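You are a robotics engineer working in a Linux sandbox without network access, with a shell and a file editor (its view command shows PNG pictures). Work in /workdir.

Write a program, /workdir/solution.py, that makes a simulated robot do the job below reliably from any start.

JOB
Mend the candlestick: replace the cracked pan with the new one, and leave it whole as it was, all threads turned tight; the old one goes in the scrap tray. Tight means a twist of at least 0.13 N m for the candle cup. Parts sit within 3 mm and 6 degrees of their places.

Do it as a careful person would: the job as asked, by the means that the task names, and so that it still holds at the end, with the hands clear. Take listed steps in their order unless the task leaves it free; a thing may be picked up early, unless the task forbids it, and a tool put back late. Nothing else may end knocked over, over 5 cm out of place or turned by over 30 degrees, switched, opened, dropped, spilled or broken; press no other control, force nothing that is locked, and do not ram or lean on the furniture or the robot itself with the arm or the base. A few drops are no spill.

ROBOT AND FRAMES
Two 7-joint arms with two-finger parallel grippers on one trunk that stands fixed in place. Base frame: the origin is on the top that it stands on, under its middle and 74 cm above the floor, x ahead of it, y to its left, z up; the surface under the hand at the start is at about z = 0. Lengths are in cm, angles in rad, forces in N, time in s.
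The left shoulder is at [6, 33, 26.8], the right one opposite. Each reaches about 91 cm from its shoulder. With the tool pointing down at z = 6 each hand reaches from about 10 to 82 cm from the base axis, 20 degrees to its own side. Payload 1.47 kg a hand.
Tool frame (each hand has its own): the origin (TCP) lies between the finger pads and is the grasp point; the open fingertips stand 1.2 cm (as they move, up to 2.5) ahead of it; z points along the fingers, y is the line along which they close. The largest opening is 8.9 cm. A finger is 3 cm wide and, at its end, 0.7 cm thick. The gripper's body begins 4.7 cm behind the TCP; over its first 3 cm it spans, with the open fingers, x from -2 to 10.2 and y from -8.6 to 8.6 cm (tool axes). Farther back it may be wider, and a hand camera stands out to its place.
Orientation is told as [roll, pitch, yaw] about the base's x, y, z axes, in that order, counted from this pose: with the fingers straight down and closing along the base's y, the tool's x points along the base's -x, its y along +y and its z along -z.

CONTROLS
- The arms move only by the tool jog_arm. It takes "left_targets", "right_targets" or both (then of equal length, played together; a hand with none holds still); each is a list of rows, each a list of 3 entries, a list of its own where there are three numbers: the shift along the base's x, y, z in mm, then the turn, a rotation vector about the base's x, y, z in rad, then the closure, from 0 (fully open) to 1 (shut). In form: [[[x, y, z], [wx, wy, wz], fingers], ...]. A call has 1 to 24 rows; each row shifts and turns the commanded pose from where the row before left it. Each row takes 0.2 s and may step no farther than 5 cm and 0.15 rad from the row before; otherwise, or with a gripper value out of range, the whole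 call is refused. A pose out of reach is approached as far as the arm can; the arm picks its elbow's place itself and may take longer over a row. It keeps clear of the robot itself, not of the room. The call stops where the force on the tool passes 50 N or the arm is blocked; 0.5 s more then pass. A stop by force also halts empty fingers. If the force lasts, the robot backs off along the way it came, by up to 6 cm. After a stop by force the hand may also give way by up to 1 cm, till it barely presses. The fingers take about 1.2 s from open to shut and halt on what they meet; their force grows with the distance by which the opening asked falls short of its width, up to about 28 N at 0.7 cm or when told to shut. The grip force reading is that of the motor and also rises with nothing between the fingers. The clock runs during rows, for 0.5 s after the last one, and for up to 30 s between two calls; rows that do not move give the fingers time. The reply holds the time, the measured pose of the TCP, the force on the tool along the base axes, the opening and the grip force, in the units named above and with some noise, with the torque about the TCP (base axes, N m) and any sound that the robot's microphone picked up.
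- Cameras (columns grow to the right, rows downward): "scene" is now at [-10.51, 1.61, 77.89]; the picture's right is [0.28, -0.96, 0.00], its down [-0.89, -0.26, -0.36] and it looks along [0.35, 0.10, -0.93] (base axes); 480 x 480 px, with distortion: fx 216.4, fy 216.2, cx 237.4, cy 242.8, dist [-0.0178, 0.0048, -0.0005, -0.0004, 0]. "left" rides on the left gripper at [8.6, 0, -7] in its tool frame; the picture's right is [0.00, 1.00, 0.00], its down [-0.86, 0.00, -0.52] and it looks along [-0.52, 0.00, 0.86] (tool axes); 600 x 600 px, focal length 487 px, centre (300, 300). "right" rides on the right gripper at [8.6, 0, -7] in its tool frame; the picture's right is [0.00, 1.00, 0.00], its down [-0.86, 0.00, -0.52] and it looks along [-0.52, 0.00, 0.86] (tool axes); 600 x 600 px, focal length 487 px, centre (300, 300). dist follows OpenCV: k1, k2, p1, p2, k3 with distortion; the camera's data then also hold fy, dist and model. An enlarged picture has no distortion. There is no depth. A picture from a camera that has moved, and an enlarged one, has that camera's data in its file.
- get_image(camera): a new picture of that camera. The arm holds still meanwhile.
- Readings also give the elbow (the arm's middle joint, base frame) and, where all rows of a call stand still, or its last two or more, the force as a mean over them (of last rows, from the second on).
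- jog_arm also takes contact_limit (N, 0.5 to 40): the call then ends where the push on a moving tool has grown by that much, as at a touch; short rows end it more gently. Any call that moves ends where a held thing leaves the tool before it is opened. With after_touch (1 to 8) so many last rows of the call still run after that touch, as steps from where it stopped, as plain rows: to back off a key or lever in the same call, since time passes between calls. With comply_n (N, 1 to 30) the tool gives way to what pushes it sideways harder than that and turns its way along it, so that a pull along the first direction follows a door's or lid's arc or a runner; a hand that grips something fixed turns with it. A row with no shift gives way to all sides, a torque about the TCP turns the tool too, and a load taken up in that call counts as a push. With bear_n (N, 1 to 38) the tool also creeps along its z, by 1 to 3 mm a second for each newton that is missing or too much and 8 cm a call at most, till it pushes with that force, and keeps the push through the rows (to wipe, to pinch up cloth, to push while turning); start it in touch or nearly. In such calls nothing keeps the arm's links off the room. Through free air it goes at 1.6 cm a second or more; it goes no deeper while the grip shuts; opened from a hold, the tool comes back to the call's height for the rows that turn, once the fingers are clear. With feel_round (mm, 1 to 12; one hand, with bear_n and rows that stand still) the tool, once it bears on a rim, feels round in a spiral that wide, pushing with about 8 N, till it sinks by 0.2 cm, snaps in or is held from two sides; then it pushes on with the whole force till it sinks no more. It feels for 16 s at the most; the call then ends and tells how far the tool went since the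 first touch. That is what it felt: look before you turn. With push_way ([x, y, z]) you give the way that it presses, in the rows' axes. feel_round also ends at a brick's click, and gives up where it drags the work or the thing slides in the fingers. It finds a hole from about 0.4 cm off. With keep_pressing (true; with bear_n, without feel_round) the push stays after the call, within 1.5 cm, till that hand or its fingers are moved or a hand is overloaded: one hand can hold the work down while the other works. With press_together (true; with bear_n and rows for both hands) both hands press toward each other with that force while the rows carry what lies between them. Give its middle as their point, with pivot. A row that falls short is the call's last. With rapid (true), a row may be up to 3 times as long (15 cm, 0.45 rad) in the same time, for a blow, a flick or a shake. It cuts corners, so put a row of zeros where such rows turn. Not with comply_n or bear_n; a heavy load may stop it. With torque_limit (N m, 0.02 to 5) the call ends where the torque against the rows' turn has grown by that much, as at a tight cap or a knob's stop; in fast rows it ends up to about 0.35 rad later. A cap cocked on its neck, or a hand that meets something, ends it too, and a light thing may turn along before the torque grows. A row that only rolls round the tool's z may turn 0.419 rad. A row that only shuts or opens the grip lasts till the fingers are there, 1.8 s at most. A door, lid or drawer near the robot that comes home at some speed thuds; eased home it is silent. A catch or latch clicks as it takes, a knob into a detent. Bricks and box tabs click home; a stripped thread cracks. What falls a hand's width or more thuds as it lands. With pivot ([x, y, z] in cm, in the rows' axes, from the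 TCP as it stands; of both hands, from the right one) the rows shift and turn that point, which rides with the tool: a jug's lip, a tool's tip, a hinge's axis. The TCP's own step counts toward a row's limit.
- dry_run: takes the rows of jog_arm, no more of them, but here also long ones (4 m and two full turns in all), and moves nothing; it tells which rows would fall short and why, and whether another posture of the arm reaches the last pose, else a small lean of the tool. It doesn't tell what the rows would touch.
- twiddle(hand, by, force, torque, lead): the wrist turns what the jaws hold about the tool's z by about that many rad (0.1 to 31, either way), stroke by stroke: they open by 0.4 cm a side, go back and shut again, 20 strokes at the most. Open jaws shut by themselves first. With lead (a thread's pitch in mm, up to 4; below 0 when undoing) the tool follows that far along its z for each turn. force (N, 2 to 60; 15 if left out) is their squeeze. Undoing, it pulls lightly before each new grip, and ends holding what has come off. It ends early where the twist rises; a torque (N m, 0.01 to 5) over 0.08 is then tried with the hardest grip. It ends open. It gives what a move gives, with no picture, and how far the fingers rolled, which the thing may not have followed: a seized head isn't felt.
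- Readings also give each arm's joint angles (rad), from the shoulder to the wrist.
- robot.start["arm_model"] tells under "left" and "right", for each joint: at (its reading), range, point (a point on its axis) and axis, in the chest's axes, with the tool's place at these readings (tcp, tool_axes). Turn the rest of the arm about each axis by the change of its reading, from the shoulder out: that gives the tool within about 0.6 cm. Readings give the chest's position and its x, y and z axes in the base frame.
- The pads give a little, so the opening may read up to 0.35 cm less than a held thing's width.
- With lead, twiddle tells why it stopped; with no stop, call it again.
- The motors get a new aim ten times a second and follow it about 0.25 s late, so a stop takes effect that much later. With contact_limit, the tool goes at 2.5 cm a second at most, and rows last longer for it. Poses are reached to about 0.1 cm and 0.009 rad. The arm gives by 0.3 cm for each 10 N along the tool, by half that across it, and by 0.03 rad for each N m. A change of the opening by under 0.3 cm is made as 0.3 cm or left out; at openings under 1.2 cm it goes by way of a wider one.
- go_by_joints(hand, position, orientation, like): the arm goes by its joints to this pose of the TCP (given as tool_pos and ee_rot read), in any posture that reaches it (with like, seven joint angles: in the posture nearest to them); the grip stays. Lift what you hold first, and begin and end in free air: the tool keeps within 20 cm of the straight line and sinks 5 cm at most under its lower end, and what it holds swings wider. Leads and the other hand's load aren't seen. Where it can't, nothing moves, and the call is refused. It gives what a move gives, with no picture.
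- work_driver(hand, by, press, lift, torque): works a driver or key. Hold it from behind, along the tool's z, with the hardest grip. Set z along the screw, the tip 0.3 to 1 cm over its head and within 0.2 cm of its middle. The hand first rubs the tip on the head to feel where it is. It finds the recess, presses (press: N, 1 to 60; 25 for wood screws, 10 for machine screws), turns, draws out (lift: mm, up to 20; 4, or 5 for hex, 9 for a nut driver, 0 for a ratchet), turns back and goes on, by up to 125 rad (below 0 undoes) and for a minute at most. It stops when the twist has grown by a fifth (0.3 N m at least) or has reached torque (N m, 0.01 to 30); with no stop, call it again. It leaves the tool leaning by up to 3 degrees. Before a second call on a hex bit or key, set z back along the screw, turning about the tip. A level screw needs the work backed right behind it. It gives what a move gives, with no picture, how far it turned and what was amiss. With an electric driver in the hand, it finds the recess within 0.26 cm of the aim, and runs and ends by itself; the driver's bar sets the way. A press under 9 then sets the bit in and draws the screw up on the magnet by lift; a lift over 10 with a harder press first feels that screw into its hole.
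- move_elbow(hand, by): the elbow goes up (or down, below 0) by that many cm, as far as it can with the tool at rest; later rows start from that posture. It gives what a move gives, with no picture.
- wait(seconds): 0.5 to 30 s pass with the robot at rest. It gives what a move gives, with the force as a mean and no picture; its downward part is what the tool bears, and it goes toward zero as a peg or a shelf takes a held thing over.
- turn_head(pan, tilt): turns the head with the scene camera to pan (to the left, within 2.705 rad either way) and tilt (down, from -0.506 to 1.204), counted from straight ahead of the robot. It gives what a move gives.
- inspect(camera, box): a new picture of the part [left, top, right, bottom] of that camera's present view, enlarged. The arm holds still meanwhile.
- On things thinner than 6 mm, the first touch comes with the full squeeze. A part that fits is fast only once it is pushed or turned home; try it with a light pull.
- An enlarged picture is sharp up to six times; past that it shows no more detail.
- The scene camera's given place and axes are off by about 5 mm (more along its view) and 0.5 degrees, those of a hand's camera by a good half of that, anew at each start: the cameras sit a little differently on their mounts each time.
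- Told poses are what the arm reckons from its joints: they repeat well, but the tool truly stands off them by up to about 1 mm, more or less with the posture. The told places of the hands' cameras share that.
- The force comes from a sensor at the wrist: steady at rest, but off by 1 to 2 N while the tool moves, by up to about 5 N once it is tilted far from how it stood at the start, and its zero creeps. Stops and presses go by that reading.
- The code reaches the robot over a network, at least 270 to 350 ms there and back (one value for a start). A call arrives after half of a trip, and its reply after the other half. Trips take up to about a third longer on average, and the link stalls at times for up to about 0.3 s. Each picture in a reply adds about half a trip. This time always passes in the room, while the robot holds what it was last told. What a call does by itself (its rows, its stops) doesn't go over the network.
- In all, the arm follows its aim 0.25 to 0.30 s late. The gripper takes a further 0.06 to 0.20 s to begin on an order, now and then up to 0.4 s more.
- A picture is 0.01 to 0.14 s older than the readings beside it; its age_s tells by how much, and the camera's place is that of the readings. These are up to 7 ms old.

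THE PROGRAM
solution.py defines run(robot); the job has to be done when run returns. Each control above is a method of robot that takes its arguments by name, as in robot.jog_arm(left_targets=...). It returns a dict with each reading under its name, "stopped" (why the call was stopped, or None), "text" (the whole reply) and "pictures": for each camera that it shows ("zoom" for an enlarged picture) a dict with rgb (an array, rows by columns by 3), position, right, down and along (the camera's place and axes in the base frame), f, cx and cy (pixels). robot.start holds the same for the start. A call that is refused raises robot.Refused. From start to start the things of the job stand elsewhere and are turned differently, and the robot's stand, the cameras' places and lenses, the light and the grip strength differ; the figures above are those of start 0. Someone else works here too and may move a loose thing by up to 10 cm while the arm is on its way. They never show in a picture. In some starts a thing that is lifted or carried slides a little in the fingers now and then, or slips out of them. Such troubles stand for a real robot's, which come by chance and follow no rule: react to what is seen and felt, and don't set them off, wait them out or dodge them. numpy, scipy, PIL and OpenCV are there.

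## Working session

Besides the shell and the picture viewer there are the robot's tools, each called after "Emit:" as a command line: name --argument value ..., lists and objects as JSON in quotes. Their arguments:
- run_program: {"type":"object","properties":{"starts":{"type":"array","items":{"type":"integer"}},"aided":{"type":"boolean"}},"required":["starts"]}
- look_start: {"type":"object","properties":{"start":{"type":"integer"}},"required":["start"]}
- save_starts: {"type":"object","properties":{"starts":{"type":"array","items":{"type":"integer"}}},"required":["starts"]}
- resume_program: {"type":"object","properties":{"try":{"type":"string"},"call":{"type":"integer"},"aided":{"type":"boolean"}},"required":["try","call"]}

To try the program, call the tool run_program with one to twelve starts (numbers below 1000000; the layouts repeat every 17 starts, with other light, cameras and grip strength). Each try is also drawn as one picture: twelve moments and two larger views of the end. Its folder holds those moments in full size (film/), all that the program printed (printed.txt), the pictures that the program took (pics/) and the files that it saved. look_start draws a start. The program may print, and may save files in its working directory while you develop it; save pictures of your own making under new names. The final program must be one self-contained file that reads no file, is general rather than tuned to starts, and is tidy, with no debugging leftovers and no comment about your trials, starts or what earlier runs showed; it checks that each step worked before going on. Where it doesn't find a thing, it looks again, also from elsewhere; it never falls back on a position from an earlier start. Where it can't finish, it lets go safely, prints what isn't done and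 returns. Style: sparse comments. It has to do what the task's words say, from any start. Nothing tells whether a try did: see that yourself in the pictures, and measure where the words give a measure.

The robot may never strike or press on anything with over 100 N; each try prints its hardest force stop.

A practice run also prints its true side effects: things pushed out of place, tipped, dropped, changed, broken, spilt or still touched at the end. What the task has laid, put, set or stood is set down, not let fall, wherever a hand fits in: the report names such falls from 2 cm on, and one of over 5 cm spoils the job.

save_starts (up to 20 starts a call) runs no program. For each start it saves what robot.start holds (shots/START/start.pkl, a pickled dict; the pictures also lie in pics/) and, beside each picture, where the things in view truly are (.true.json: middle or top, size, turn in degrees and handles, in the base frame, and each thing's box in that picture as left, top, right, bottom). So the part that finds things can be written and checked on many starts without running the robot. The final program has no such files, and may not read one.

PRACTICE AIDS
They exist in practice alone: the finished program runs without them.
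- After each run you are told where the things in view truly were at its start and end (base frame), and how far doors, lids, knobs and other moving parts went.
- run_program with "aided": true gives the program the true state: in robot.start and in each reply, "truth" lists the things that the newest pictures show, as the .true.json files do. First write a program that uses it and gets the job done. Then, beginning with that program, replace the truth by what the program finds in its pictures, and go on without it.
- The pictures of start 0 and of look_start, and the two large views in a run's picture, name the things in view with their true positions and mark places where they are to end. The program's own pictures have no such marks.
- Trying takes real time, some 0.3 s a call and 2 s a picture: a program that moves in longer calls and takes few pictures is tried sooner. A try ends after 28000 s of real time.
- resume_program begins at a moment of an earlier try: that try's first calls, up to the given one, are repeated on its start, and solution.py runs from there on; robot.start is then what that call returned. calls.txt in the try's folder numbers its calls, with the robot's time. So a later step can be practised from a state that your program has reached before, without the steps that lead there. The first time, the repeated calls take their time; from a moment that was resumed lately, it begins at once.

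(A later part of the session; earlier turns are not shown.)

```bash
cd /workdir && sed -n 480,940p solution.py
```

```text
        return self.refine(views, Pose(np.median([find_foot(view, guess.p, 3, 3)[0].p for view in views], 0)))

    def calibrate(self, views, guess):
        """Measure the whole candlestick together with how the camera sits on its hand."""
        views[0].mount[:] = 0
        pose = Pose(np.median([find_foot(view, guess.p, 3, 3)[0].p for view in views], 0))
        for shape in foot_shape, candlestick_shape:
            pose, quality = fit(views, shape, pose, UPRIGHT, calibrate=True, reaches=(12, 8, 4, 3, 2))
        return pose, quality

    def refine(self, views, pose):
        pose, quality = fit(views, foot_shape, pose, UPRIGHT)
        if sum(part.mounted for part in self.parts) == 1:
            by_stud, seen = fit(views, stud_shape, pose, np.multiply(UPRIGHT, 0.1), reaches=(5, 3, 2))
            pose = by_stud if seen > 0.3 else pose
        return pose, quality

    def covers(self, places, eye):
        """Which places are seen on the stem or behind it."""
        ray = (eye - places) / (eye - places)[..., 2:]
        return np.any([apart(places + (z - places[..., 2:]) * ray, self.pose.p) < radius
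                       for z, radius in ((1.5, 4.8), (4, 2.6), (7, 2.2), (10, 2.2), (13.5, 1.5))], 0)

    def obstacles(self):
        return [[*self.pose((0, 0, top)), radius] for top, radius in ((PAN_SEAT, 1.7), (STUD_TOP, 0.5))]


class Block(Thing):
    name, lost = 'wooden block', True

    def guesses(self, view, centre, *_):
        return [Pose(find_block(view, self.pose.p, 8)[0], self.pose.R)]

    def measure(self, views, guess):
        place = np.median([find_block(view, guess.p, 3)[0] for view in views], 0)
        return fit(views, block_shape, Pose(place, guess.R), [1, 1, 0, 0, 0, 0.1], reaches=(10, 6, 3, 2))

    def obstacles(self):
        return [[*self.pose((x, y, BLOCK_TOP)), 2.3 - half] for half in (1.0, 1.8)
                for x, y in product((-half, half), repeat=2)]


class Tray(Thing):
    name, enough, lost = 'scrap tray', 0.32, True

    def guesses(self, view, *patch):
        pose, score = find_tray([view], *patch)
        return [pose] if score > 0.4 else []

    def measure(self, views, guess):
        return find_tray(views, guess.p, 4, 4)

    def obstacles(self):
        grid = product(np.linspace(-6.35, 6.35, 19), np.linspace(-5.35, 5.35, 17))
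        return [[*self.pose((x, y, TRAY_RIM)), 0.45] for x, y in grid if abs(x) > 6.3 or abs(y) > 5.3]


class Part(Thing):
    """A loose round part. While it is carried, hold is its pose in the tool's frame; it can slide by slack."""

    hold, misses, slack = None, 0, 0

    def __init__(self, name):
        self.name = name
        self.radius, self.height = np.max(self.profile, 0)

    @property
    def mounted(self):
        return bool(self.pose and not self.hold and not self.lost and self.pose.p[2] > PAN_SEAT)

    @property
    def pitch(self):
        return pitch_of(self.hold)

    @property
    def dangles(self):
        return bool(self.slack) and self.hold.p[2] > self.height - 0.5

    @property
    def grip_heights(self):
        return [self.grip_height]

    def half_height(self, tilt):
        return abs(np.cos(tilt)) * self.height / 2 + abs(np.sin(tilt)) * self.radius

    def resting(self, middle, tilt=0.0, toward=X):
        """Its pose on the board, with its top tilted that way."""
        R = turn(tilt * np.cross(Z, toward))
        return Pose(at_height(middle, BOARD_TOP + self.half_height(tilt)), R).raised(-self.height / 2)

    def measure(self, views, guess):
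        """Where it is not plainly upright, try how else it may rest: on the board, the table or the stem."""
        best = self.refine(views, scan(views, self.shape_at(guess), guess, 2, 2)[0])
        if best[1] < 0.55 or best[0].lean > LYING:
            levels = (0, PAN_SEAT + 0.2) if guess.p[2] > PAN_SEAT else (0, -BOARD_TOP)
            starts = [pose + level * Z for pose in self.alternatives(views, guess) for level in levels]
            scans = sorted((scan(views, self.shape_at(pose), pose, 2.5, 2.5) for pose in starts), key=lambda s: -s[1])
            best = best_of([best] + [self.refine(views, pose) for pose, _ in scans[:10]])
            if best[0].lean > LYING:
                pose = best[0].turned(np.pi * unit(np.cross(Z, best[0].axis)), self.middle(best[0]))
                best = best_of([best, self.refine(views, pose)])
        return best

    def shape_at(self, pose):
        return self.shape

    def refine(self, views, pose):
        spread = [1, 1, 0.5, 0.2, 0.2, 0.2] if pose.lean > 0.1 else [1, 1, 0.5, self.wobble, self.wobble, 0]
        return fit(views, self.shape_at(pose), pose, spread, Pose(self.middle(pose)), reaches=(12, 8, 4, 2.5, 2))

    def measure_held(self, view, pose):
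        """It may have slid between the pads, and turned there."""
        tool, results = view.tool, []
        for angle in 0, 0.12, -0.12, 0.25, -0.25:
            turned = pose.turned(angle * tool.R[:, 1], self.middle(pose))
            start, _ = scan([view], self.shape, turned, 0.6, 1.8, tool.R[:, 0], tool.axis)
            results.append(fit([view], self.shape, start, self.held_spread, Pose(self.middle(start), tool.R)))
            if results[0][1] > 0.6:
                break
        return best_of(results)

    def obstacles(self):
        return [[*self.pose((0, 0, h)) + self.radius * np.sin(self.pose.lean) * Z, self.radius]
                for h in np.linspace(0, self.height, int(self.height) + 1)]


class Pan(Part):
    profile, shape, seat = PAN, staticmethod(pan_shape), PAN_SEAT
    grip_height, width, opening, release, tips = 1.15, 5.7, 7.8, 7.0, 2.15
    wobble, held_spread = 0.3, [0.3, 0.05, 1, 0.1, 0.2, 0]

    def guesses(self, view, *patch):
        ring, ring_score = find_pan(view, *patch)
        dome, dome_score = find_dome(view, *patch)
        return [ring] * int(ring_score > 0.35) + [self.resting(dome, np.pi)] * int(dome_score > 0.5)

    def alternatives(self, views, guess):
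        ways = [(0, X), (np.pi, X), *product((0.35, 0.8, np.pi - 0.35), circle(8))]
        return [self.resting(self.middle(guess), *way) for way in ways]


class Cup(Part):
    profile, shape, seat = CUP, staticmethod(cup_shape), CUP_SEAT
    grip_height, width, opening, release, tips = 2.9, 2.9, 4.8, 4.5, 2.5
    enough, wobble, held_spread = 0.42, 0.03, [0.2, 0.04, 1, 0.01, 0.05, 0]

    def guesses(self, view, *patch):
        place, score = find_cup(view, *patch)
        return [Pose(at_height(place, BOARD_TOP))] if score > 0.5 else []

    def alternatives(self, views, guess):
        ways = [(0, X), (np.pi, X), *product((0.35, 2.1), circle(8)), *product((0.7, 1.1, np.pi / 2), circle(16))]
        return [self.resting(self.middle(guess), *way) for way in ways]


class Candle(Part):
    profile, shape, seat = CANDLE, staticmethod(candle_shape), CANDLE_SEAT
    grip_height, width, opening, release, tips = 7.2, 1.9, 4.0, 3.6, 2.5
    slack, wobble, held_spread = 4, 0.05, [0.03, 0.03, 0.3, 0.005, 0.004, 0]

    @property
    def grip_heights(self):
        return [self.grip_height, 4.5, 2, 9.7] if self.pose.lean > 1 else [self.grip_height]

    def guesses(self, view, *patch):
        """A red streak is the candle lying along it, or standing at its near end."""
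        points = find_red(view, *patch)
        if len(points) < 50:
            return []
        middle = points.mean(0)
        along = np.linalg.svd(points - middle, full_matrices=False)[2][0]
        near = points[np.argmin(apart(points, view.camera.p))]
        return [self.resting(middle, np.pi / 2, along), self.resting(near)]

    def alternatives(self, views, guess):
        return [pose for view in views for pose in self.guesses(view, self.middle(guess), 9, 9)]

    def shape_at(self, pose):
        return candle_shape if pose.lean > LYING else candle_top_shape

    def measure_held(self, view, pose):
        """With no red between the pads it hangs by its tip. Else its lower end is the first break in its colour."""
        between = view.colours(view.tool(lattice(Y, 0.4, Z, 0.4, 0.2) - 0.6 * Z))
        if abs(self.pitch) < SLANTED and np.median(between @ RED) < 0.2:
            return view.tool @ Pose((self.height + 0.8) * Z, DOWN), 1
        heights = np.arange(3, -4.5, -0.05)
        face = 0.92 * heading(bearing(pose.inverse()(view.camera.p)) + np.linspace(-0.4, 0.4, 9))
        colours = np.nan_to_num(view.colours(pose(face + heights[:, None, None] * Z)).mean(1))
        change = np.linalg.norm(colours[6:] - colours[:-6], axis=1)
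        if change.max() > 0.28:
            first = np.argmax(change > 0.28)
            pose = pose.raised(heights[3 + first + np.argmax(change[first:first + 8])])
        return fit([view], candle_end_shape, pose, self.held_spread, view.tool, reaches=(4, 2.5, 2))


class Seat:
    """Where a part is to rest: so high on a thing, below a rim or tip that it passes on the way."""

    def __init__(self, thing, height, rim=0.0):
        self.thing, self.height, self.rim = thing, height, rim

    @property
    def place(self):
        return self.thing.pose(self.height * Z)

    def fits(self, short):
        """Whether a part that touches so much short of the place has gone home."""
        return short < max(0.3, 0.35 * self.rim)

    def holds(self, part):
        return apart(part.pose.p, self.place) < 0.3 and part.pose.lean < 0.08 and part.pose.p[2] - self.place[2] < 0.25


class InTray(Seat):
    def fits(self, short):
        return abs(short) < 0.3

    def holds(self, part):
        x, y, z = self.thing.pose.inverse()(part.middle(part.pose))
        return abs(x) < 3.8 and abs(y) < 2.8 and z < TRAY_RIM - 0.8


class Aside(Seat):
    """A place to keep a part meanwhile; anywhere off the stem will do."""

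    def fits(self, short):
        return short < (0.7 if self.rim else 1.5)

    def holds(self, part):
        return not part.mounted


DOWN = np.diag([-1.0, 1, -1])
NONE = np.zeros(3)
FULL_OPENING, WRIST_LENGTH, PAD = 8.88, 24.7, 1.2
NEAREST, FARTHEST, HIGH, ELBOW_LIMIT = 24, 62, 38, 57


class Mishap(Exception):
    pass


class OutOfReach(Mishap):
    pass


class NotFound(Mishap):
    pass


def wrist_of(tool):
    return tool.p - WRIST_LENGTH * tool.axis


def kept_from(point, centre, least, most=np.inf):
    way = at_height(point - centre, 0)
    return point + unit(way) * (np.clip(np.linalg.norm(way), least, most) - np.linalg.norm(way))


class Arm:
    """One arm. Its twist is the hand's turn from where the camera points away from the shoulder."""

    def __init__(self, robot, side):
        self.robot, self.side, self.sign = robot, side, 1 if side == 'left' else -1
        self.shoulder = np.array([6, 33 * self.sign, 26.8])
        self.mount, self.bias = np.zeros(6), np.zeros(3)
        self.closure, self.load, self.caution = 0.0, None, {}
        self.read(robot.start)

    def read(self, reply):
        place, angles, moment, self.width, joints, self.elbow = (reply[f'{self.side}_{key}'] for key in (
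            'tool_pos', 'ee_rot', 'moment', 'gripper_width', 'joint angles', 'elbow'))
        self.tool = Pose(self.bias + place, Rotation.from_euler('xyz', angles).as_matrix() @ DOWN)
        self.torque, self.wrist = moment[2], self.sign * joints[6]
        self.flipped = joints[3] < 0.35 or (abs(joints[4]) > np.pi / 2 and joints[5] < 0)

    def look(self):
        """A picture; the tool's pose is kept in step with the camera's."""
        view = View(self.robot.get_image(camera=self.side)['pictures'][self.side], self.mount)
        self.bias = np.clip(self.bias + view.tool.p - self.tool.p, -0.3, 0.3)
        self.tool = view.tool
        return view

    def reaches(self, point):
        return NEAREST <= apart(point, self.shoulder) <= FARTHEST

    def vantage(self, point):
        """The nearest place where the hand can turn freely."""
        point = kept_from(kept_from(point, NONE, 18), self.shoulder * [1, -1, 1], 28)
        return kept_from(point, self.shoulder, NEAREST + 1, FARTHEST)

    def pose(self, place, twist, pitch=0.0):
        """A tool pose; a positive pitch raises the camera's side."""
        return Pose(place, turn((twist + bearing(place - self.shoulder) + np.pi) * Z) @ turn(pitch * Y) @ DOWN)

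    def attitude(self, pose, near=0):
        """The lean (a rotation vector) and the twist of a tool pose."""
        lean = swing(-Z, pose.axis)
        twist = bearing(turn(-lean) @ pose.R[:, 0]) - bearing(pose.p - self.shoulder)
        return lean, near + wrap(twist - near)

    @property
    def twist(self):
        return self.attitude(self.tool, self.wrist)[1]

    def steps(self, start, target, coarse=False):
        """Steps of (shift, turn) between two tool poses, turning the way that the wrist has room for."""
        ends = []
        for pose in start, target:
            lean, twist = self.attitude(pose, self.wrist if pose is self.tool else 0)
            ends.append([*lean, twist + bearing(pose.p - self.shoulder)])
        way, change = target.p - start.p, np.subtract(*ends)
        n = int(max(np.linalg.norm(way) / 4, (np.linalg.norm(change[:3]) + abs(change[3])) / 0.14)) + 1
        n = min(n, 8) if coarse else n
        turns = [turn(row[:3]) @ turn(row[3] * Z) for row in np.linspace(*ends, n + 1)]
        return [(way / n, turn_vector(b @ a.T)) for a, b in zip(turns, turns[1:])]

    def rows(self, steps):
        return {f'{self.side}_targets': [[(10 * way).tolist(), vector.tolist(), self.closure] for way, vector in steps]}

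    def can_pass(self, *poses):
        steps = [step for a, b in zip((self.tool, *poses), poses) for step in self.steps(a, b, coarse=True)]
        return 'fall short' not in self.robot.dry_run(**self.rows(steps))['text']

    def jog(self, steps, **limits):
        """Play the steps; tells whether they were stopped. After an unforeseen stop the arm goes on gently."""
        while steps:
            n = self.safe_count(steps[:24])
            batch, steps, before = steps[:n], steps[n:], abs(self.elbow[1])
            reply = self.robot.jog_arm(**self.rows(batch), **(limits or self.caution))
            self.read(reply)
            if self.load and (self.width < self.load.width - 0.9 or 'left the tool' in str(reply['stopped'])):
                part, self.load = self.load, None
                part.pose, part.hold, part.lost = Pose(at_height(self.tool.p, BOARD_TOP)), None, True
                raise Mishap(f'the {part.name} slipped out of the fingers')
            if reply['stopped']:
                self.caution = self.caution if limits else {'contact_limit': 10}
                return True
            if abs(self.elbow[1]) > max(before + 0.3, ELBOW_LIMIT):
                self.read(self.robot.jog_arm(**self.rows([(-way, -vector) for way, vector in batch[::-1]])))
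                raise OutOfReach(f'the {self.side} elbow would swing too wide')
        return False

    def safe_count(self, steps):
        """How many steps can't swing the elbow past its limit. One that has strayed sideways is raised first."""
        sway = np.cumsum([np.linalg.norm(way) + 28 * np.linalg.norm(np.cross(vector, self.tool.axis))
                          for way, vector in steps])
        across = unit(np.cross(Z, wrist_of(self.tool) - self.shoulder))
        if sway[-1] > 6 and abs(across @ (self.elbow - self.shoulder)) > 7:
            self.read(self.robot.move_elbow(hand=self.side, by=20))
        return max(1, np.searchsorted(sway, ELBOW_LIMIT + 2 - abs(self.elbow[1])))

    def shift(self, way, step=4.0, **limits):
        n = int(np.linalg.norm(way) / step) + 1
        return self.jog([(way / n, NONE)] * n, **limits)

    def roll(self, angle, rise=0.0, **limits):
        n = int(abs(angle) / (0.4 if self.tool.lean > 3.1 and not limits else 0.14)) + 1
        return self.jog([(rise / n * Z, angle / n * Z)] * n, **limits)

    def go(self, target, **limits):
        for _ in range(3):
            if self.jog(self.steps(self.tool, target), **limits):
                raise Mishap('the hand met something on its way')
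            if self.flipped:
                self.unwind()
                raise Mishap(f'the {self.side} wrist or elbow had turned over')
            if np.linalg.norm(target.p - self.tool.p) < 0.3 and np.linalg.norm(target.R - self.tool.R) < 0.04:
                return
        raise OutOfReach(f'the {self.side} hand fell short of its aim')

    def unwind(self):
        """High over the table, go back to the usual posture with the elbow up."""
        self.shift(max(HIGH - self.tool.p[2], 0) * Z)
        place = at_height(kept_from(self.vantage(self.tool.p), self.shoulder, 0, 50), HIGH)
        angle = bearing(place - self.shoulder)
        self.read(self.robot.go_by_joints(hand=self.side, position=place.tolist(),
                                          orientation=[0, 0, wrap(angle + np.pi)],
                                          like=[-self.sign * angle, 0, 0, 2, 0, 1.3, 0]))

    def open(self, width):
        if self.load:
            self.load.pose, self.load.hold, self.load = self.tool @ self.load.hold, None, None
        self.closure = 1 - width / FULL_OPENING
        self.jog([(NONE, NONE)])

    def grip(self, part):
        self.closure = 1.0
        self.jog([(NONE, NONE)])
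        if abs(self.width - part.width) > 0.45:
            self.open(part.opening)
            raise Mishap(f'the fingers missed the {part.name}')

    def carry(self, part):
        """The pads have centred the gripped part between them."""
        hold = self.tool.inverse() @ part.pose
        self.load, part.hold = part, Pose(hold.p * [1, 0, 1], turn(swing(hold.axis, hold.axis * [1, 0, 1])) @ hold.R)

    def check_load(self):
        """Look how the carried part sits in the fingers now; gives the picture."""
        view, part = self.look(), self.load
        if abs(part.pitch) < LYING and not part.dangles:
            pose, quality = part.measure_held(view, self.tool @ part.hold)
            if quality > 0.3:
                part.hold = self.tool.inverse() @ pose
            if part.dangles:
                raise Mishap(f'the {part.name} has slid down to its tip')
        return view

    def load_met(self, height):
        """The load's end has touched at this height, so there it lies on the camera's line of sight."""
        part, eye = self.load, (self.tool @ CAMERA_ON_TOOL).p
        pose = self.tool @ part.hold
        end = eye + (pose.p - eye) * (height - eye[2]) / (pose.p[2] - eye[2])
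        axis = at_height(part.middle(pose) - end, part.height / 2)
        part.hold = self.tool.inverse() @ Pose(end, turn(swing(pose.axis, axis)) @ pose.R)


MIDDLE = np.array([29.0, 0, 0])
TWISTS, PITCHES = np.linspace(-2.6, 2.6, 27), (0, -0.3, -0.47, -0.6, 0.4, 0.8)
STROKE, STROKE_RISE, TIGHT, PUSH = 3.2, 0.064, 0.22, 5
NUDGES = [NONE, NONE, NONE, *0.12 * circle(4), *0.22 * circle(6)]
# The mast and the shoulders as upright cylinders: (x, y, top, radius).
ROBOT = np.array([[0, 0, 80, 6], [6, 33, 45, 12], [6, -33, 45, 12]])
# The gripper's body, the wrist and the camera, as boxes in the tool's frame.
HAND = [((-2.5, -5.2, -7.5), (2.5, 5.2, -4.6)), ((-4.6, -5.2, -11), (3.2, 5.2, -7.5)),
        ((-4.6, -4.5, -22), (3.8, 4.5, -11)), ((-5, -5, -31), (5, 5, -22)), ((3, -1.5, -11), (10.5, 1.5, -6))]
HAND_POINTS = np.array([p for box in HAND for p in product(*np.linspace(*box, 6).T)])
# A finger's outline and the way that its tip shuts, as (distance from its pad, place along the tool).
FINGER = [(-0.9, 2.3), (-0.45, 2.3), (0, 2.3), (0.35, 2.3), (0.7, 2.3), (0, 1.4), (0.8, 1.4),
          (1.5, 0.5), (1.5, -0.7), (1.5, -2), (3, -3.5), (4.6, -5.5)]
# The forearm ends somewhere on this ring round the wrist.
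WRIST_RING, FOREARM_RADIUS = 7.6 * circle(16) - WRIST_LENGTH * Z, 4.5


def finger_points(opening):
    return [(x, side * (opening / 2 + out), z) for x in np.linspace(-1.5, 1.5, 5) for side in (-1, 1)
            for out, z in FINGER]


def gaps(points, cylinders):
    return np.maximum(cdist(points[:, :2], cylinders[:, :2]) - cylinders[:, 3], points[:, 2:] - cylinders[:, 2])


class Job:
    def __init__(self, robot):
        self.robot, self.arms = robot, [Arm(robot, 'left'), Arm(robot, 'right')]
        self.arm, self.board, self.failed, self.spots = self.arms[0], None, [], []
        self.parts = [Pan('cracked pan'), Pan('new pan'), Cup('candle cup'), Candle('candle')]
        self.old_pan, self.new_pan, self.cup, self.candle = self.parts
        self.stem, self.block, self.tray = Stem(self.parts), Block(), Tray()
        self.troubles = Mishap, robot.Refused, ValueError

    # Moving about

    def stack(self):
        return [self.stem] + [part for part in self.parts if part.mounted]

    def obstacles(self, *but):
        rows = [[*self.board(np.add(PEG_ON_BOARD, 1.3 * Z)), 0.5]]
        for thing in self.stem, self.block, self.tray, *self.parts:
```

```bash
cd /workdir && sed -n 940,1406p solution.py
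```

```text
        for thing in self.stem, self.block, self.tray, *self.parts:
            if thing not in but and thing is not self.arm.load:
                rows += thing.obstacles()
        return np.array(rows)

    def room(self, pose, opening, obstacles):
        """The least room round the hand and the forearm. The leaflet behind the board counts for less."""
        body, wrist = pose(HAND_POINTS), wrist_of(pose)
        hand = np.vstack([body, pose(finger_points(opening))])
        back = unit(at_height(self.arm.shoulder - wrist, 0)) + 0.4 * Z
        forearm = np.vstack([pose(WRIST_RING), wrist + np.outer([12, 18, 24], back) - 4 * Z])
        _, depth, height = self.board.inverse()(hand).T
        return min(gaps(hand, np.vstack([obstacles, ROBOT])).min(), body[:, 2].min() - 0.6,
                   min(gaps(forearm, obstacles).min(), forearm[:, 2].min() - BOARD_TOP) - FOREARM_RADIUS,
                   1.2 + 0.25 * np.maximum(15.5 + 0.4 * height - depth, height - 27).min())

    def ground(self, points):
        """The height of the table, board, tray or candlestick under the points."""
        radii = apart(points, self.stem.pose.p)
        stem = np.where((radii < 3.2) & (points[..., 2] > PAN_SEAT), STUD_TOP,
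                        np.interp(radii, [2.5, 5.3, 5.4], [2.2, 0.6, 0]))
        return BOARD_TOP * self.on_board(points, 0.5) + stem + TRAY_FLOOR * (apart(points, self.tray.pose.p) < 5.5)

    def rate(self, poses, opening, *but):
        """For each tool pose, the room that the hand has, and a cost that grows as hand or arm gets cramped."""
        obstacles = self.obstacles(*but)
        rooms = np.array([self.room(pose, opening, obstacles) for pose in poses])
        spans = np.array([np.linalg.norm(wrist_of(pose) - self.arm.shoulder) for pose in poses])
        return rooms, 0.25 * (30 - spans).clip(0) + 0.5 * (spans - FARTHEST - 4).clip(0) - 4 * np.tanh(rooms)

    def roomiest(self, poses, costs, opening, *but):
        """Of these tool poses, a new one in reach with room for the hand, little twist and little cost."""
        rooms, cramp = self.rate(poses, opening, *but)
        twists = np.abs([self.arm.attitude(pose)[1] for pose in poses])
        tried = list(self.failed)
        for i in np.argsort(0.2 * twists + cramp + costs):
            pose = poses[i]
            if rooms[i] > -0.1 and twists[i] < 2.75 and not any(map(pose.resembles, tried)):
                if self.arm.can_pass(self.over(pose), pose):
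                    return pose
                tried.append(pose)
        self.failed.clear()
        raise OutOfReach(f'the {self.arm.side} hand has no way there')

    def cruise_height(self):
        if self.candle.mounted or self.candle.lost or not self.candle.pose:
            top = CANDLE_SEAT + self.candle.height + 0.3
        else:
            top = THREAD_START + self.cup.height if self.cup.mounted or self.cup.lost else STUD_TOP
        hang = np.linalg.norm(self.arm.load.hold.p) if self.arm.load else 0
        return BOARD_TOP + top + 3 + max(hang, 2.5)

    def over(self, pose):
        return Pose(at_height(pose.p, self.cruise_height()), pose.R)

    def rise(self):
        if self.arm.tool.p[2] < self.cruise_height() - 0.5:
            self.arm.shift((self.cruise_height() - self.arm.tool.p[2]) * Z)

    def travel(self, pose):
        self.rise()
        self.arm.go(self.over(pose))

    def park(self, arm):
        rest = arm.pose(np.array([28, 54 * arm.sign, HIGH]), -0.8 * arm.sign)
        if apart(arm.tool.p, rest.p) > 1:
            if arm is self.arm:
                self.rise()
            arm.go(rest)

    def use(self, arm):
        if arm is not self.arm and not self.arm.load:
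            self.park(self.arm)
            self.arm = arm

    # Finding things

    def scene_view(self):
        for arm in self.arms:
            self.park(arm)
        u, v = View(self.robot.start['pictures']['scene'], np.zeros(6)).project(MIDDLE).astype(int).tolist()
        reply = self.robot.inspect(camera='scene', box=[u - 105, v - 105, u + 105, v + 105])
        return View(reply['pictures']['zoom'], np.zeros(6))

    def look_round(self, point):
        """Three views from over a point, each from another side."""
        arm = self.arm
        first = np.copysign(STROKE / 2, arm.twist)
        with suppress(OutOfReach):
            self.travel(arm.pose(arm.vantage(point), first))
        views = [arm.look()]
        for _ in range(2):
            arm.roll(-first)
            views.append(arm.look())
        return views

    def overviews(self):
        yield self.scene_view()
        for y in 0, 18, -18:
            yield from self.look_round(MIDDLE + y * Y)

    def on_board(self, places, margin):
        x, y, _ = np.moveaxis(self.board.inverse()(places), -1, 0)
        return (abs(x) < 27 + margin) & (y > -13 - margin) & (y < 13 + min(margin, 4))

    def search(self, thing, view, *patch):
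        """Guesses from one view, leaving out what is known to be something else."""
        def allowed(places):
            free = self.on_board(places, 35)
            if thing is self.cup:
                free &= ~self.stem.covers(places, view.camera.p) & (apart(places, self.block.pose.p) > 3)
            for pan in self.old_pan, self.new_pan:
                if isinstance(thing, Pan) and pan is not thing:
                    free &= apart(places, view.seen_at(pan.pose.p + Z, BOARD_TOP + 1.2)) > 4
            return free
        return thing.guesses(view, *patch, allowed)

    def guesses(self, thing):
        """Where a thing may be: where it was, where it belongs, close by, then anywhere on the table."""
        last = thing.pose
        yield last
        if thing in self.parts and (thing.mounted or thing.lost):
            self.locate(self.stem)
            yield self.stem.pose.raised(thing.seat)
        for view in self.look_round(last.p):
            yield from self.search(thing, view, last.p, 14, 14)
        for view in self.overviews():
            yield from self.search(thing, view, MIDDLE, 22, 44)
        for arm in self.arms:
            self.use(arm)
            for view in self.look_round(MIDDLE + 42 * arm.sign * Y):
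                yield from self.search(thing, view, MIDDLE + 48 * arm.sign * Y, 22, 20)

    def examine(self, thing, guess, measure):
        """Measure a thing from over the guess; tells whether it is there."""
        for strictness in 1, 0.85, 0.85:
            pose, quality = measure(self.look_round(thing.middle(guess)), guess)
            if quality < strictness * thing.enough:
                return False
            if apart(thing.middle(pose), thing.middle(guess)) < 2:
                thing.pose, thing.lost = pose, False
                return True
            guess = pose
        return False

    def locate(self, thing, *bound_for):
        """Find a thing with an arm that reaches it and, if it can, where it is bound for."""
        for guess in self.guesses(thing):
            points = (thing.middle(guess), *bound_for)
            self.use(max(self.arms, key=lambda arm: [arm.reaches(point) for point in points]))
            if self.examine(thing, guess, thing.measure):
                return
        raise NotFound(f'the {thing.name} is not to be seen')

    def survey(self):
        for view in self.overviews():
            self.board, score = find_board(view, MIDDLE, 14, 18)
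            if score > 0.5:
                break
        else:
            raise NotFound('the board is not to be seen')
        self.block.pose = Pose(self.board(BLOCK_ON_BOARD), self.board.R)
        self.stem.pose = find_foot(view, MIDDLE, 22, 40, lambda p: self.on_board(p, 4))[0]
        self.tray.pose = find_tray([view], MIDDLE, 22, 40, lambda p: self.on_board(p, 8))[0]
        self.new_pan.pose = find_pan(view, MIDDLE, 22, 40,
                                     lambda p: self.on_board(p, 8) & (apart(p, self.stem.pose.p) > 6))[0]
        for arm in reversed(self.arms):
            self.use(arm)
            if not any(self.examine(self.stem, guess, self.stem.calibrate) for guess in self.guesses(self.stem)):
                raise NotFound('the candlestick is not to be seen')
        for part in self.old_pan, self.cup, self.candle:
            part.pose = self.stem.pose.raised(part.seat)

    # Taking and placing

    def free_spot(self):
        """A handy place on the board, far from everything, and not one that was used just before."""
        obstacles = np.vstack([self.obstacles(), ROBOT])
        places = self.board(lattice(X, 22, Y, 8, 1).reshape(-1, 3))
        room = (apart(places[:, None], obstacles[:, :3]) - obstacles[:, 3] - 0.4 * obstacles[:, 2].clip(0, 15)).min(1)
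        handy = (15 - abs(apart(places, self.arm.shoulder) - 45)).clip(None, 0)
        used = sum(apart(places, spot) < 4 for spot in self.spots[-3:])
        self.spots.append(places[np.argmax(room + handy - 5 * used)])
        return Aside(Spot(self.spots[-1]), 0)

    def grasp(self, part, height, twist, pitch=0.0):
        """The tool pose that takes a part across its axis, with the fingertips clear of the ground."""
        point, axis = part.pose(height * Z), part.pose.axis
        pose = self.arm.pose(point, twist, pitch)
        if part.pose.lean > 0.15:
            across = pose.R[:, 1]
            pose = pose.turned(swing(across, across - (across @ axis) * axis), point)
        pose = pose @ Pose((0.4 * np.sign(pitch), 0, -PAD))
        tips = pose(list(product((-1.5, 1.5), np.array([-1, 1]) * (part.opening / 2 + 0.4), [part.tips])))
        return pose + max(0, np.max(self.ground(tips) + 0.15 - tips[:, 2])) * Z

    def best_grasp(self, part):
        """Deep and square to the part if there is room; else slanted, so that it can be stood up."""
        poses, costs = [], []
        for height, *way in product(part.grip_heights, TWISTS, PITCHES):
            pose = self.grasp(part, height, *way)
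            hold = pose.inverse() @ part.pose
            pitch, (_, aside, shallow) = pitch_of(hold), hold(height * Z) - PAD * Z
            if shallow < 1.15 and abs(aside) < 0.4:
                poses.append(pose)
                costs.append(3 * np.sqrt(abs(pitch)) + 1.3 * abs(next_tilt(pitch)) + 2 * shallow
                             + abs(pose.R[2, 1]) + 0.1 * (height - part.grip_height) ** 2)
        return self.roomiest(poses, costs, part.opening, *(self.stack() if part.mounted else [part]))

    def reach_for(self, part, grasp):
        """Bring the open fingers round a part, making sure that it is still there."""
        arm = self.arm
        self.rise()
        arm.open(part.opening)
        self.travel(grasp)
        above = Pose(at_height(grasp.p, max(row[2] for row in part.obstacles()) + 3.8), grasp.R)
        for pose in (above, grasp) if above.p[2] < arm.tool.p[2] - 2 else (grasp,):
            arm.go(pose, contact_limit=5)
            seen, quality = part.refine([arm.look()], part.pose)
            if quality < 0.2 or apart(part.middle(seen), part.middle(part.pose)) > 0.6:
                raise Mishap(f'the {part.name} has moved')
        arm.go(grasp)

    def lift(self, part):
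        """Draw a gripped part up, with less pull than the candlestick weighs; tells whether it came free."""
        arm, start, rest = self.arm, self.arm.tool.p[2], part.pose
        arm.carry(part)
        for pull in 4, 6, 8:
            if not arm.shift((start + 1 - arm.tool.p[2]) * Z, 0.1, contact_limit=pull):
                arm.shift(2 * Z, 0.5)
                self.rise()
                arm.check_load()
                return True
        arm.shift((start - arm.tool.p[2]) * Z, 0.1, contact_limit=6)
        arm.open(part.release)
        part.pose = rest
        return False

    def push_clear(self, part):
        """With shut fingers, slide a part that is hemmed in toward open room."""
        arm, middle, own = self.arm, part.middle(part.pose), np.array(part.obstacles())[:, :3] * [1, 1, 0]
        others, pushes = self.obstacles(part), {}
        for twist, side, aside in product(TWISTS, (-1, 1), (0, -1, 1)):
            R = arm.pose(middle, twist).R
            way, in_line = side * R[:, 1], own[abs((own - middle) @ R[:, 0]) < part.radius + 1.5]
            back = ((in_line - middle) @ way).min() - part.radius - 1.5
            behind = at_height(middle + back * way + aside * R[:, 0], 0)
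            path = np.outer(np.arange(1, PUSH + 1), way)
            rooms = [gaps(own + step, others).min() - part.radius for step in path]
            if min(rooms) > -0.7 and gaps(behind + path, others).min() > 1.7 and self.on_board(middle + path[-1], -1):
                pushes[Pose(behind + (self.ground(behind) + 2.9) * Z, R)] = way, abs(aside) - min(rooms[-1], 4)
        start = self.roomiest(list(pushes), [cost for _, cost in pushes.values()], 0)
        way = pushes[start][0]
        arm.open(0)
        self.travel(start)
        arm.go(start, contact_limit=5)
        arm.shift((PUSH + 1) * way, 0.4, contact_limit=4)
        part.pose += PUSH * way
        arm.shift(-way)

    def pick_up(self, part):
        part.misses += 1
        self.failed.append(self.best_grasp(part))
        self.reach_for(part, self.failed[-1])
        self.arm.grip(part)
        self.failed.clear()
        part.misses = 0
        if not self.lift(part):
            raise Mishap(f'the {part.name} does not come free')

    def set_down(self, seat, tilt=0.0):
        """Lower the load onto a seat by feel and let go once it rests there.

        A tilted one is laid so that there is room to take it again from over its top."""
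        arm, part, thing = self.arm, self.arm.load, seat.thing
        if thing.lost:
            self.locate(thing)

        def underside(tool):
            pose = tool @ part.hold
            return part.middle(pose) - part.half_height(tilt) * Z if tilt else pose.p

        def tool_at(twist, height=0.0):
            pose = arm.pose(seat.place, twist, part.pitch - tilt)
            return pose + (seat.place + height * Z - underside(pose))

        poses, costs = [tool_at(twist) for twist in TWISTS], 0
        if tilt:
            slants = [arm.pose(pose.p, twist, -0.6 if tilt > 0 else 0.8) for pose, twist in zip(poses, TWISTS)]
            costs = self.rate(slants, part.opening)[1]
        but = self.stack() if thing in self.stack() else []
        twist = TWISTS[poses.index(self.roomiest(poses, costs, part.release, *but))]
        self.travel(tool_at(twist))
        arm.check_load()
        slack = 0 if seat.rim else part.slack
        for nudge in NUDGES if seat.rim else NUDGES[:2]:
            arm.go(tool_at(twist, seat.rim + slack + 2.5), contact_limit=5)
            pose, quality = thing.refine([arm.check_load()], thing.pose)
            if quality < 0.2 or apart(pose.p, thing.pose.p) > 0.6:
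                break
            thing.pose = Pose(at_height(pose.p, thing.pose.p[2]), thing.pose.R)
            for _ in range(2 if seat.rim else 0):
                arm.go(tool_at(twist, seat.rim + 0.5) + nudge, contact_limit=5)
                arm.look()
            touched = arm.shift((seat.place[2] - 2 - underside(arm.tool)[2]) * Z, 0.2, contact_limit=3)
            short = underside(arm.tool)[2] - seat.place[2]
            if touched and seat.fits(short - slack):
                arm.open(part.opening if tilt else part.release)
                arm.shift(2 * Z, 0.5)
                self.rise()
                return
            if touched and seat.rim:
                arm.load_met(seat.place[2] + seat.rim)
            arm.shift((seat.rim + 1.5 - min(short, seat.rim)) * Z)
        thing.lost = True
        raise Mishap(f'the {thing.name} does not take the {part.name}')

    def put_down(self):
        part = self.arm.load
        if part:
            try:
                self.set_down(self.free_spot(), next_tilt(part.pitch))
            except OutOfReach:
                self.set_down(self.free_spot(), np.copysign(np.pi / 2, part.pitch) * (abs(part.pitch) > LYING))

    def bring(self, part, seat):
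        """Carry a part to a seat, until it is seen to rest there. One held badly is put down and taken anew."""
        for _ in range(6):
            if not self.arm.load:
                if seat.thing.lost:
                    self.locate(seat.thing, part.pose.p)
                self.locate(part, seat.place)
                if seat.holds(part):
                    return
                if part.misses > 2:
                    part.misses = 0
                    self.push_clear(part)
                    continue
                self.pick_up(part)
            if abs(part.pitch) > SLANTED or part.dangles:
                self.put_down()
            else:
                self.set_down(seat)
        raise Mishap(f'the {part.name} does not stay in its place')

    # The thread

    def grip_cup(self, twist):
        """With the open fingers round the cup: swing the wrist, centre on the cup from both sides and grip it.

        Gives the wrist's torque reading with empty fingers."""
        arm, cup = self.arm, self.cup
        views = [arm.look()]
        arm.roll(twist - arm.twist)
        pose, quality = cup.refine(views + [arm.look()], cup.pose)
        if quality < 0.3 or apart(pose.p, cup.pose.p) > 0.6:
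            raise Mishap('the candle cup has moved')
        cup.pose = pose
        arm.go(self.grasp(cup, cup.grip_height, twist))
        idle = arm.torque
        arm.grip(cup)
        return idle

    def unscrew_cup(self):
        arm, cup = self.arm, self.cup
        self.reach_for(cup, self.grasp(cup, cup.grip_height, STROKE / 2))
        for stroke in range(16):
            self.grip_cup(-STROKE / 2)
            height = cup.pose.p[2] - BOARD_TOP
            stopped = arm.roll(STROKE, STROKE_RISE, torque_limit=1 if height < CUP_SEAT + 0.25 else 0.1)
            if stopped:
                # Turning it on a little frees a cup that has caught on the thread's start.
                for angle in -0.7, 1.2:
                    arm.roll(angle, torque_limit=0.1)
            may_be_off = height > THREAD_START - 0.04 or apart(cup.pose.p, self.stem.pose.p) > 0.6
            if not (stopped or may_be_off or stroke > 8):
                arm.open(cup.release)
            elif self.lift(cup):
                return
        raise Mishap('the candle cup does not come off its thread')

    def tighten(self, idle):
        """Turn the gripped cup on in small steps, pressing the foot down; gives the twist that it took."""
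        arm, most, firm = self.arm, 0, 0
        arm.shift(-0.25 * Z)
        for _ in range(22):
            arm.jog([(NONE, -0.045 * Z)] + [(NONE, NONE)] * 3)
            most = max(most, arm.torque - idle)
            firm += arm.torque - idle > 0.12
            if most > TIGHT or firm > 9:
                break
        arm.shift(0.25 * Z)
        return most

    def screw_cup_down(self):
        arm, cup, idle, firm = self.arm, self.cup, [], 0
        self.reach_for(cup, self.grasp(cup, cup.grip_height, -STROKE / 2))
        for _ in range(20):
            idle.append(self.grip_cup(STROKE / 2))
            stopped = arm.roll(-STROKE, -STROKE_RISE, torque_limit=0.08)
            down = cup.pose.p[2] < BOARD_TOP + CUP_SEAT + 0.25
            twist = self.tighten(np.median(idle)) if stopped and down else 0
            arm.open(cup.release)
            firm += twist > 0.15
            if twist > 0.17 or firm > 1:
                return
        raise Mishap('the candle cup does not come tight')

    # The steps

    def take_candle_out(self):
        self.bring(self.candle, Aside(self.block, 0, BLOCK_TOP))

    def take_cup_off(self):
        if not self.arm.load:
            self.locate(self.cup)
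            if self.cup.mounted and self.cup.pose.lean < 0.15:
                self.unscrew_cup()
        self.bring(self.cup, self.free_spot())

    def scrap_old_pan(self):
        self.bring(self.old_pan, InTray(self.tray, TRAY_FLOOR))

    def fit_new_pan(self):
        self.bring(self.new_pan, Seat(self.stem, PAN_SEAT, STUD_TOP - PAN_SEAT))

    def screw_cup_on(self):
        self.bring(self.cup, Seat(self.stem, THREAD_START, STUD_TOP - THREAD_START))
        self.screw_cup_down()

    def put_candle_in(self):
        depth = CANDLE_SEAT - CUP_SEAT
        self.bring(self.candle, Seat(self.cup, depth, self.cup.height - depth))

    def persist(self, step):
        """Do a step, starting anew after each mishap, with the other hand if need be; tells whether it got done."""
        patience, last = 12, None
        while patience > 0:
            try:
                if isinstance(last, OutOfReach) or patience in (9, 6, 3):
                    self.put_down()
                if isinstance(last, OutOfReach):
                    self.arms.reverse()
                self.stem.lost = True
                step()
                return True
            except self.troubles as trouble:
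                print(f'{trouble}'.capitalize() + '.')
                patience, last = patience - (4 if isinstance(trouble, NotFound) else 1), trouble
        return False

    def mend(self):
        steps = [self.survey, self.take_candle_out, self.take_cup_off, self.scrap_old_pan,
                 self.fit_new_pan, self.screw_cup_on, self.put_candle_in]
        while steps and self.persist(steps[0]):
            steps.pop(0)
        for action in self.put_down, self.rise, lambda: self.arm.shift(8 * Z):
            try:
                action()
            except self.troubles as trouble:
                print(f'While clearing away: {trouble}.')
        undone = ', '.join(step.__name__.replace('_', ' ') for step in steps)
        print(f'Not done: {undone}.' if steps else 'The candlestick is mended.')


def run(robot):
    Job(robot).mend()
```

```bash
cd /workdir && ls dev/src && cat dev/build.py && cat dev/mont.py && cat dev/x_resume.py && ls runs/066_start225/pics | wc -l && ls runs/066_start225/film && awk '{printf "%s:%s:%s  ", $1,$2,$4}' runs/066_start225/calls.txt | sed 's/jog_arm/j/g; s/get_image/I/g; s/move_elbow/e/g' | cut -c1-7000
```

```text
a_vision.py
b_things.py
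c_arm.py
d_job.py
import sys,glob,re
s=''.join(open(f).read() for f in sorted(glob.glob('/workdir/dev/src/*.py')))
if 'final' in sys.argv: s=''.join(l for l in s.splitlines(True) if not l.strip().startswith('note('))
else:
    for extra in sys.argv[1:]: s+='\n\n'+open(f'/workdir/dev/{extra}.py').read()
    s+=open('/workdir/dev/hook.py').read()
open('/workdir/solution.py','w').write(s); compile(s,'solution.py','exec'); print(len(s.splitlines()),'lines')
import sys,cv2,numpy as np
out=sys.argv[1]; cols=int(sys.argv[2]); size=int(sys.argv[3]); fs=sys.argv[4:]
ims=[]
for f in fs:
    im=cv2.imread(f); h,w=im.shape[:2]; k=size/max(h,w)
    im=cv2.resize(im,(int(w*k),int(h*k)),interpolation=cv2.INTER_AREA if k<1 else cv2.INTER_CUBIC)
    c=np.zeros((size,size,3),np.uint8); c[:im.shape[0],:im.shape[1]]=im
    cv2.putText(c,'/'.join(f.split('/')[-3::2]),(3,14),0,0.45,(0,255,255),1); ims.append(c)
while len(ims)%cols: ims.append(np.zeros_like(ims[0]))
cv2.imwrite(out,np.vstack([np.hstack(ims[i:i+cols]) for i in range(0,len(ims),cols)]))
# Development only: takes the job up after a drop, from the true state.
def _cal(self, views, guess):
    views[0].mount[:] = 0
    pose = Pose(np.median([find_foot(view, guess.p, 3, 3)[0].p for view in views], 0))
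    return fit(views, foot_shape, pose, UPRIGHT, calibrate=True, reaches=(12, 8, 4, 3, 2))
Stem.calibrate = _cal
_survey, _persist = Job.survey, Job.persist
def survey(self):
    self.arm = min(self.arms, key=lambda a: a.width); self.arm.closure = 1
    _survey(self)
    T = _STATE['T']
    for part, name in zip(self.parts, ('cracked pan', 'new pan', 'candle cup', 'red candle')):
        c = np.array(T[name]['centre']); note('truth', name, c, T[name]['tilt'])
        part.pose = Pose(c - part.height / 2 * Z)
        if T[name]['tilt'] > 10: part.pose, part.lost = Pose(at_height(c, BOARD_TOP)), True
    self.tray.pose = Pose(at_height(T['scrap tray']['centre'], BOARD_TOP), turn(np.radians(T['scrap tray']['yaw']) * Z))
    self.locate(self.block); self.locate(self.tray)
    global SKIP
    if self.new_pan.mounted: SKIP = 'take_candle_out take_cup_off scrap_old_pan fit_new_pan' + ' screw_cup_on' * bool(self.cup.mounted and self.cup.pose.p[2] < 13.3)
    elif not self.old_pan.mounted: SKIP = 'take_candle_out take_cup_off'
    else: SKIP = 'take_candle_out' * (not self.candle.lost)
survey.__name__ = 'survey'
SKIP = ''
def persist(self, step):
    return True if step.__name__ in SKIP.split() else _persist(self, step)
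Job.survey, Job.persist = survey, persist
def run(robot):
    robot.start['pictures'] = robot.get_image(camera='scene')['pictures']
    Job(robot).mend()
392
00_0s.png
01_36s.png
02_70s.png
03_112s.png
04_164s.png
05_236s.png
06_363s.png
07_501s.png
08_658s.png
09_778s.png
10_914s.png
11_1039s.png
1:1.2:e  2:3.8:j  3:5.1:e  4:8.0:j  5:9.2:e  6:10.9:j  7:12.2:e  8:14.8:j  9:16.1:e  10:19.0:j  11:20.3:e  12:21.9:j  13:22.3:inspect  14:26.0:j  15:29.0:j  16:30.3:j  17:30.6:I  18:33.4:j  19:33.8:I  20:35.8:j  21:36.2:I  22:39.1:j  23:41.7:j  24:43.2:e  25:44.7:j  26:46.0:e  27:48.7:j  28:51.2:j  29:51.5:I  30:53.7:j  31:54.1:I  32:56.1:j  33:56.4:I  34:59.0:j  35:59.4:I  36:61.4:j  37:61.8:I  38:64.0:j  39:64.4:I  40:66.4:j  41:67.5:j  42:67.8:I  43:69.9:j  44:70.2:I  45:72.4:j  46:72.7:I  47:73.4:dry_run  48:75.3:j  49:78.5:j  50:80.2:j  51:80.5:I  52:84.4:j  53:84.8:I  54:86.0:j  55:87.7:j  56:90.7:j  57:92.6:j  58:93.6:j  59:94.0:I  60:94.5:dry_run  61:96.7:j  62:97.1:I  63:104.4:j  64:104.7:I  65:106.6:j  66:106.9:I  67:108.1:j  68:108.4:I  69:112.2:j  70:113.8:j  71:115.7:j  72:117.3:j  73:120.6:j  74:120.9:I  75:123.0:j  76:123.3:I  77:125.4:j  78:125.7:I  79:127.8:j  80:128.9:j  81:129.3:I  82:131.4:j  83:131.8:I  84:133.8:j  85:134.2:I  86:135.9:j  87:137.0:j  88:138.8:j  89:139.1:I  90:141.8:j  91:142.2:I  92:143.5:j  93:143.8:I  94:146.4:j  95:146.8:I  96:148.1:j  97:149.8:j  98:155.2:j  99:157.1:j  100:157.4:I  101:160.3:j  102:160.6:I  103:161.9:j  104:163.6:j  105:169.0:j  106:170.5:j  107:170.8:I  108:173.6:j  109:174.0:I  110:175.3:j  111:177.1:j  112:182.6:j  113:184.0:j  114:184.4:I  115:187.2:j  116:187.5:I  117:188.8:j  118:190.3:j  119:195.8:j  120:197.2:j  121:197.6:I  122:200.4:j  123:200.8:I  124:202.1:j  125:203.7:j  126:209.2:j  127:210.6:j  128:211.0:I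  129:213.9:j  130:214.2:I  131:215.6:j  132:217.2:j  133:222.7:j  134:224.1:j  135:224.5:I  136:227.1:j  137:227.4:I  138:228.8:j  139:230.4:j  140:235.8:j  141:237.7:j  142:238.1:I  143:240.7:j  144:241.0:I  145:242.3:j  146:244.0:j  147:249.6:j  148:251.0:j  149:251.4:I  150:254.0:j  151:254.4:I  152:255.7:j  153:257.3:j  154:262.8:j  155:264.2:j  156:264.6:I  157:267.2:j  158:267.6:I  159:268.9:j  160:270.5:j  161:276.0:j  162:279.1:j  163:280.9:j  164:282.0:j  165:282.3:I  166:282.9:dry_run  167:286.4:j  168:286.7:I  169:293.5:j  170:293.9:I  171:298.2:j  172:299.7:j  173:301.5:j  174:303.3:j  175:306.6:j  176:307.0:I  177:309.0:j  178:309.3:I  179:311.4:j  180:311.7:I  181:313.8:j  182:314.2:I  183:316.3:j  184:316.6:I  185:318.6:j  186:319.0:I  187:321.2:j  188:321.5:I  189:323.6:j  190:323.9:I  191:326.1:j  192:326.4:I  193:327.1:dry_run  194:328.8:j  195:332.1:j  196:333.7:j  197:334.1:I  198:336.2:j  199:336.6:I  200:337.8:j  201:340.0:j  202:343.1:j  203:344.9:j  204:346.0:j  205:346.3:I  206:346.9:dry_run  207:348.7:j  208:349.1:I  209:355.6:j  210:355.9:I  211:359.9:j  212:361.4:j  213:363.3:j  214:364.8:e  215:366.5:j  216:368.9:j  217:369.3:I  218:371.4:j  219:371.7:I  220:373.7:j  221:374.1:I  222:377.0:j  223:377.3:I  224:380.1:j  225:380.5:I  226:382.5:j  227:382.9:I  228:385.1:j  229:385.5:I  230:387.5:j  231:387.9:I  232:389.9:j  233:390.2:I  234:391.0:dry_run  235:392.6:j  236:398.1:j  237:399.4:e  238:405.7:j  239:406.0:I  240:408.2:j  241:408.6:I  242:409.8:j  243:412.2:j  244:415.2:j  245:417.1:j  246:418.7:j  247:419.1:I  248:419.6:dry_run  249:422.3:j  250:423.8:j  251:424.1:I  252:425.4:j  253:425.7:I  254:427.6:j  255:428.0:I  256:429.2:j  257:429.5:I  258:433.2:j  259:435.0:j  260:436.9:j  261:437.9:j  262:441.2:j  263:441.5:I  264:443.6:j  265:443.9:I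  266:445.9:j  267:446.3:I  268:447.7:j  269:448.0:I  270:450.1:j  271:450.4:I  272:452.4:j  273:452.8:I  274:454.8:j  275:455.1:I  276:457.1:j  277:457.5:I  278:459.5:j  279:459.9:I  280:460.7:dry_run  281:462.3:j  282:465.6:j  283:470.7:j  284:471.1:I  285:473.8:j  286:474.1:I  287:475.4:j  288:477.1:j  289:480.1:j  290:482.0:j  291:483.8:j  292:484.2:I  293:485.0:dry_run  294:486.8:j  295:487.1:I  296:488.4:j  297:488.7:I  298:490.6:j  299:491.0:I  300:492.2:j  301:492.5:I  302:494.6:j  303:495.6:j  304:496.8:j  305:497.1:I  306:499.0:j  307:499.3:I  308:500.6:j  309:500.9:I  310:503.4:j  311:504.9:j  312:506.7:j  313:507.8:j  314:511.0:j  315:511.4:I  316:513.4:j  317:513.7:I  318:515.8:j  319:516.1:I  320:525.1:j  321:525.4:I  322:527.7:j  323:528.0:I  324:530.0:j  325:530.4:I  326:531.7:j  327:532.0:I  328:534.1:j  329:534.4:I  330:536.5:j  331:536.8:I  332:545.3:j  333:545.6:I  334:547.8:j  335:548.1:I  336:550.1:j  337:550.6:I  338:552.5:j  339:552.8:I  340:554.8:j  341:555.2:I  342:557.2:j  343:557.5:I  344:566.1:j  345:566.5:I  346:568.5:j  347:568.8:I  348:570.9:j  349:571.2:I  350:578.9:dry_run  351:580.5:j  352:583.5:j  353:589.4:j  354:589.7:I  355:591.8:j  356:594.2:j  357:598.1:j  358:598.4:I  359:600.4:j  360:600.8:I  361:602.8:j  362:603.1:I  363:606.0:j  364:606.4:I  365:609.2:j  366:609.5:I  367:611.6:j  368:611.9:I  369:619.7:dry_run  370:620.8:j  371:623.4:j  372:629.3:j  373:629.6:I  374:631.7:j  375:633.1:e  376:634.9:j  377:637.4:j  378:637.7:I  379:639.8:j  380:640.1:I  381:642.2:j  382:642.5:I  383:644.6:j  384:645.0:I  385:647.0:j  386:647.3:I  387:649.4:j  388:649.7:I  389:658.0:dry_run  390:659.0:j  391:664.8:j  392:667.1:j  393:673.0:j  394:673.3:I  395:675.3:j  396:677.0:j  397:679.4:j  398:679.8:I  399:681.8:j  400:682.1:I  401:684.2:j  402:684.5:I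  403:686.7:j  404:687.0:I  405:689.0:j  406:689.3:I  407:691.4:j  408:691.7:I  409:699.6:dry_run  410:701.5:j  411:705.0:j  412:711.4:j  413:713.1:j  414:715.9:j  415:716.3:I  416:718.4:j  417:718.7:I  418:720.8:j  419:721.1:I  420:723.2:j  421:723.6:I  422:725.6:j  423:725.9:I  424:728.0:j  425:728.3:I  426:736.3:dry_run  427:738.1:j  428:739.6:e  429:742.9:j  430:748.7:j  431:749.1:I  432:751.4:j  433:753.0:j  434:756.2:j  435:756.5:I  436:758.7:j  437:759.0:I  438:761.1:j  439:761.4:I  440:763.5:j  441:763.9:I  442:766.0:j  443:766.3:I  444:768.5:j  445:768.8:I  446:777.0:dry_run  447:778.0:j  448:779.9:e  449:785.5:j  450:788.3:j  451:794.2:j  452:794.5:I  453:797.0:j  454:798.6:j  455:801.5:j  456:801.8:I  457:803.9:j  458:804.2:I  459:806.5:j  460:806.8:I  461:808.9:j  462:809.2:I  463:811.2:j  464:811.6:I  465:813.6:j  466:814.0:I  467:821.5:dry_run  468:822.8:j  469:824.2:e  470:827.8:j  471:833.7:j  472:834.0:I  473:836.5:j  474:838.3:j  475:841.5:j  476:841.9:I  477:843.9:j  478:844.2:I  479:846.3:j  480:846.6:I  481:848.7:j  482:849.1:I  483:851.1:j  484:851.4:I  485:853.4:j  486:853.8:I  487:861.7:dry_run  488:863.6:j  489:867.0:j  490:874.0:j  491:875.2:e  492:876.8:j  493:879.7:j  494:880.1:I  495:882.1:j  496:882.4:I  497:884.5:j  498:884.8:I  499:887.0:j  500:887.3:I  501:889.4:j  502:889.7:I  503:891.7:j  504:892.1:I  505:900.4:dry_run  506:902.3:j  507:905.9:j  508:911.9:j  509:912.2:I  510:913.9:j  511:915.6:j  512:918.6:j  513:920.1:j  514:920.4:I  515:922.5:j  516:922.8:I  517:924.8:j  518:925.2:I  519:927.4:j  520:927.8:I  521:929.8:j  522:930.1:I  523:932.2:j  524:932.5:I  525:939.9:dry_run  526:940.9:j  527:942.6:e  528:948.2:j  529:950.9:j  530:956.9:j  531:957.2:I  532:958.6:j  533:960.3:j  534:963.2:j  535:963.5:I  536:965.5:j  537:965.9:I  538:967.9:j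  539:968.3:I  540:970.4:j  541:970.7:I  542:972.7:j  543:973.1
```

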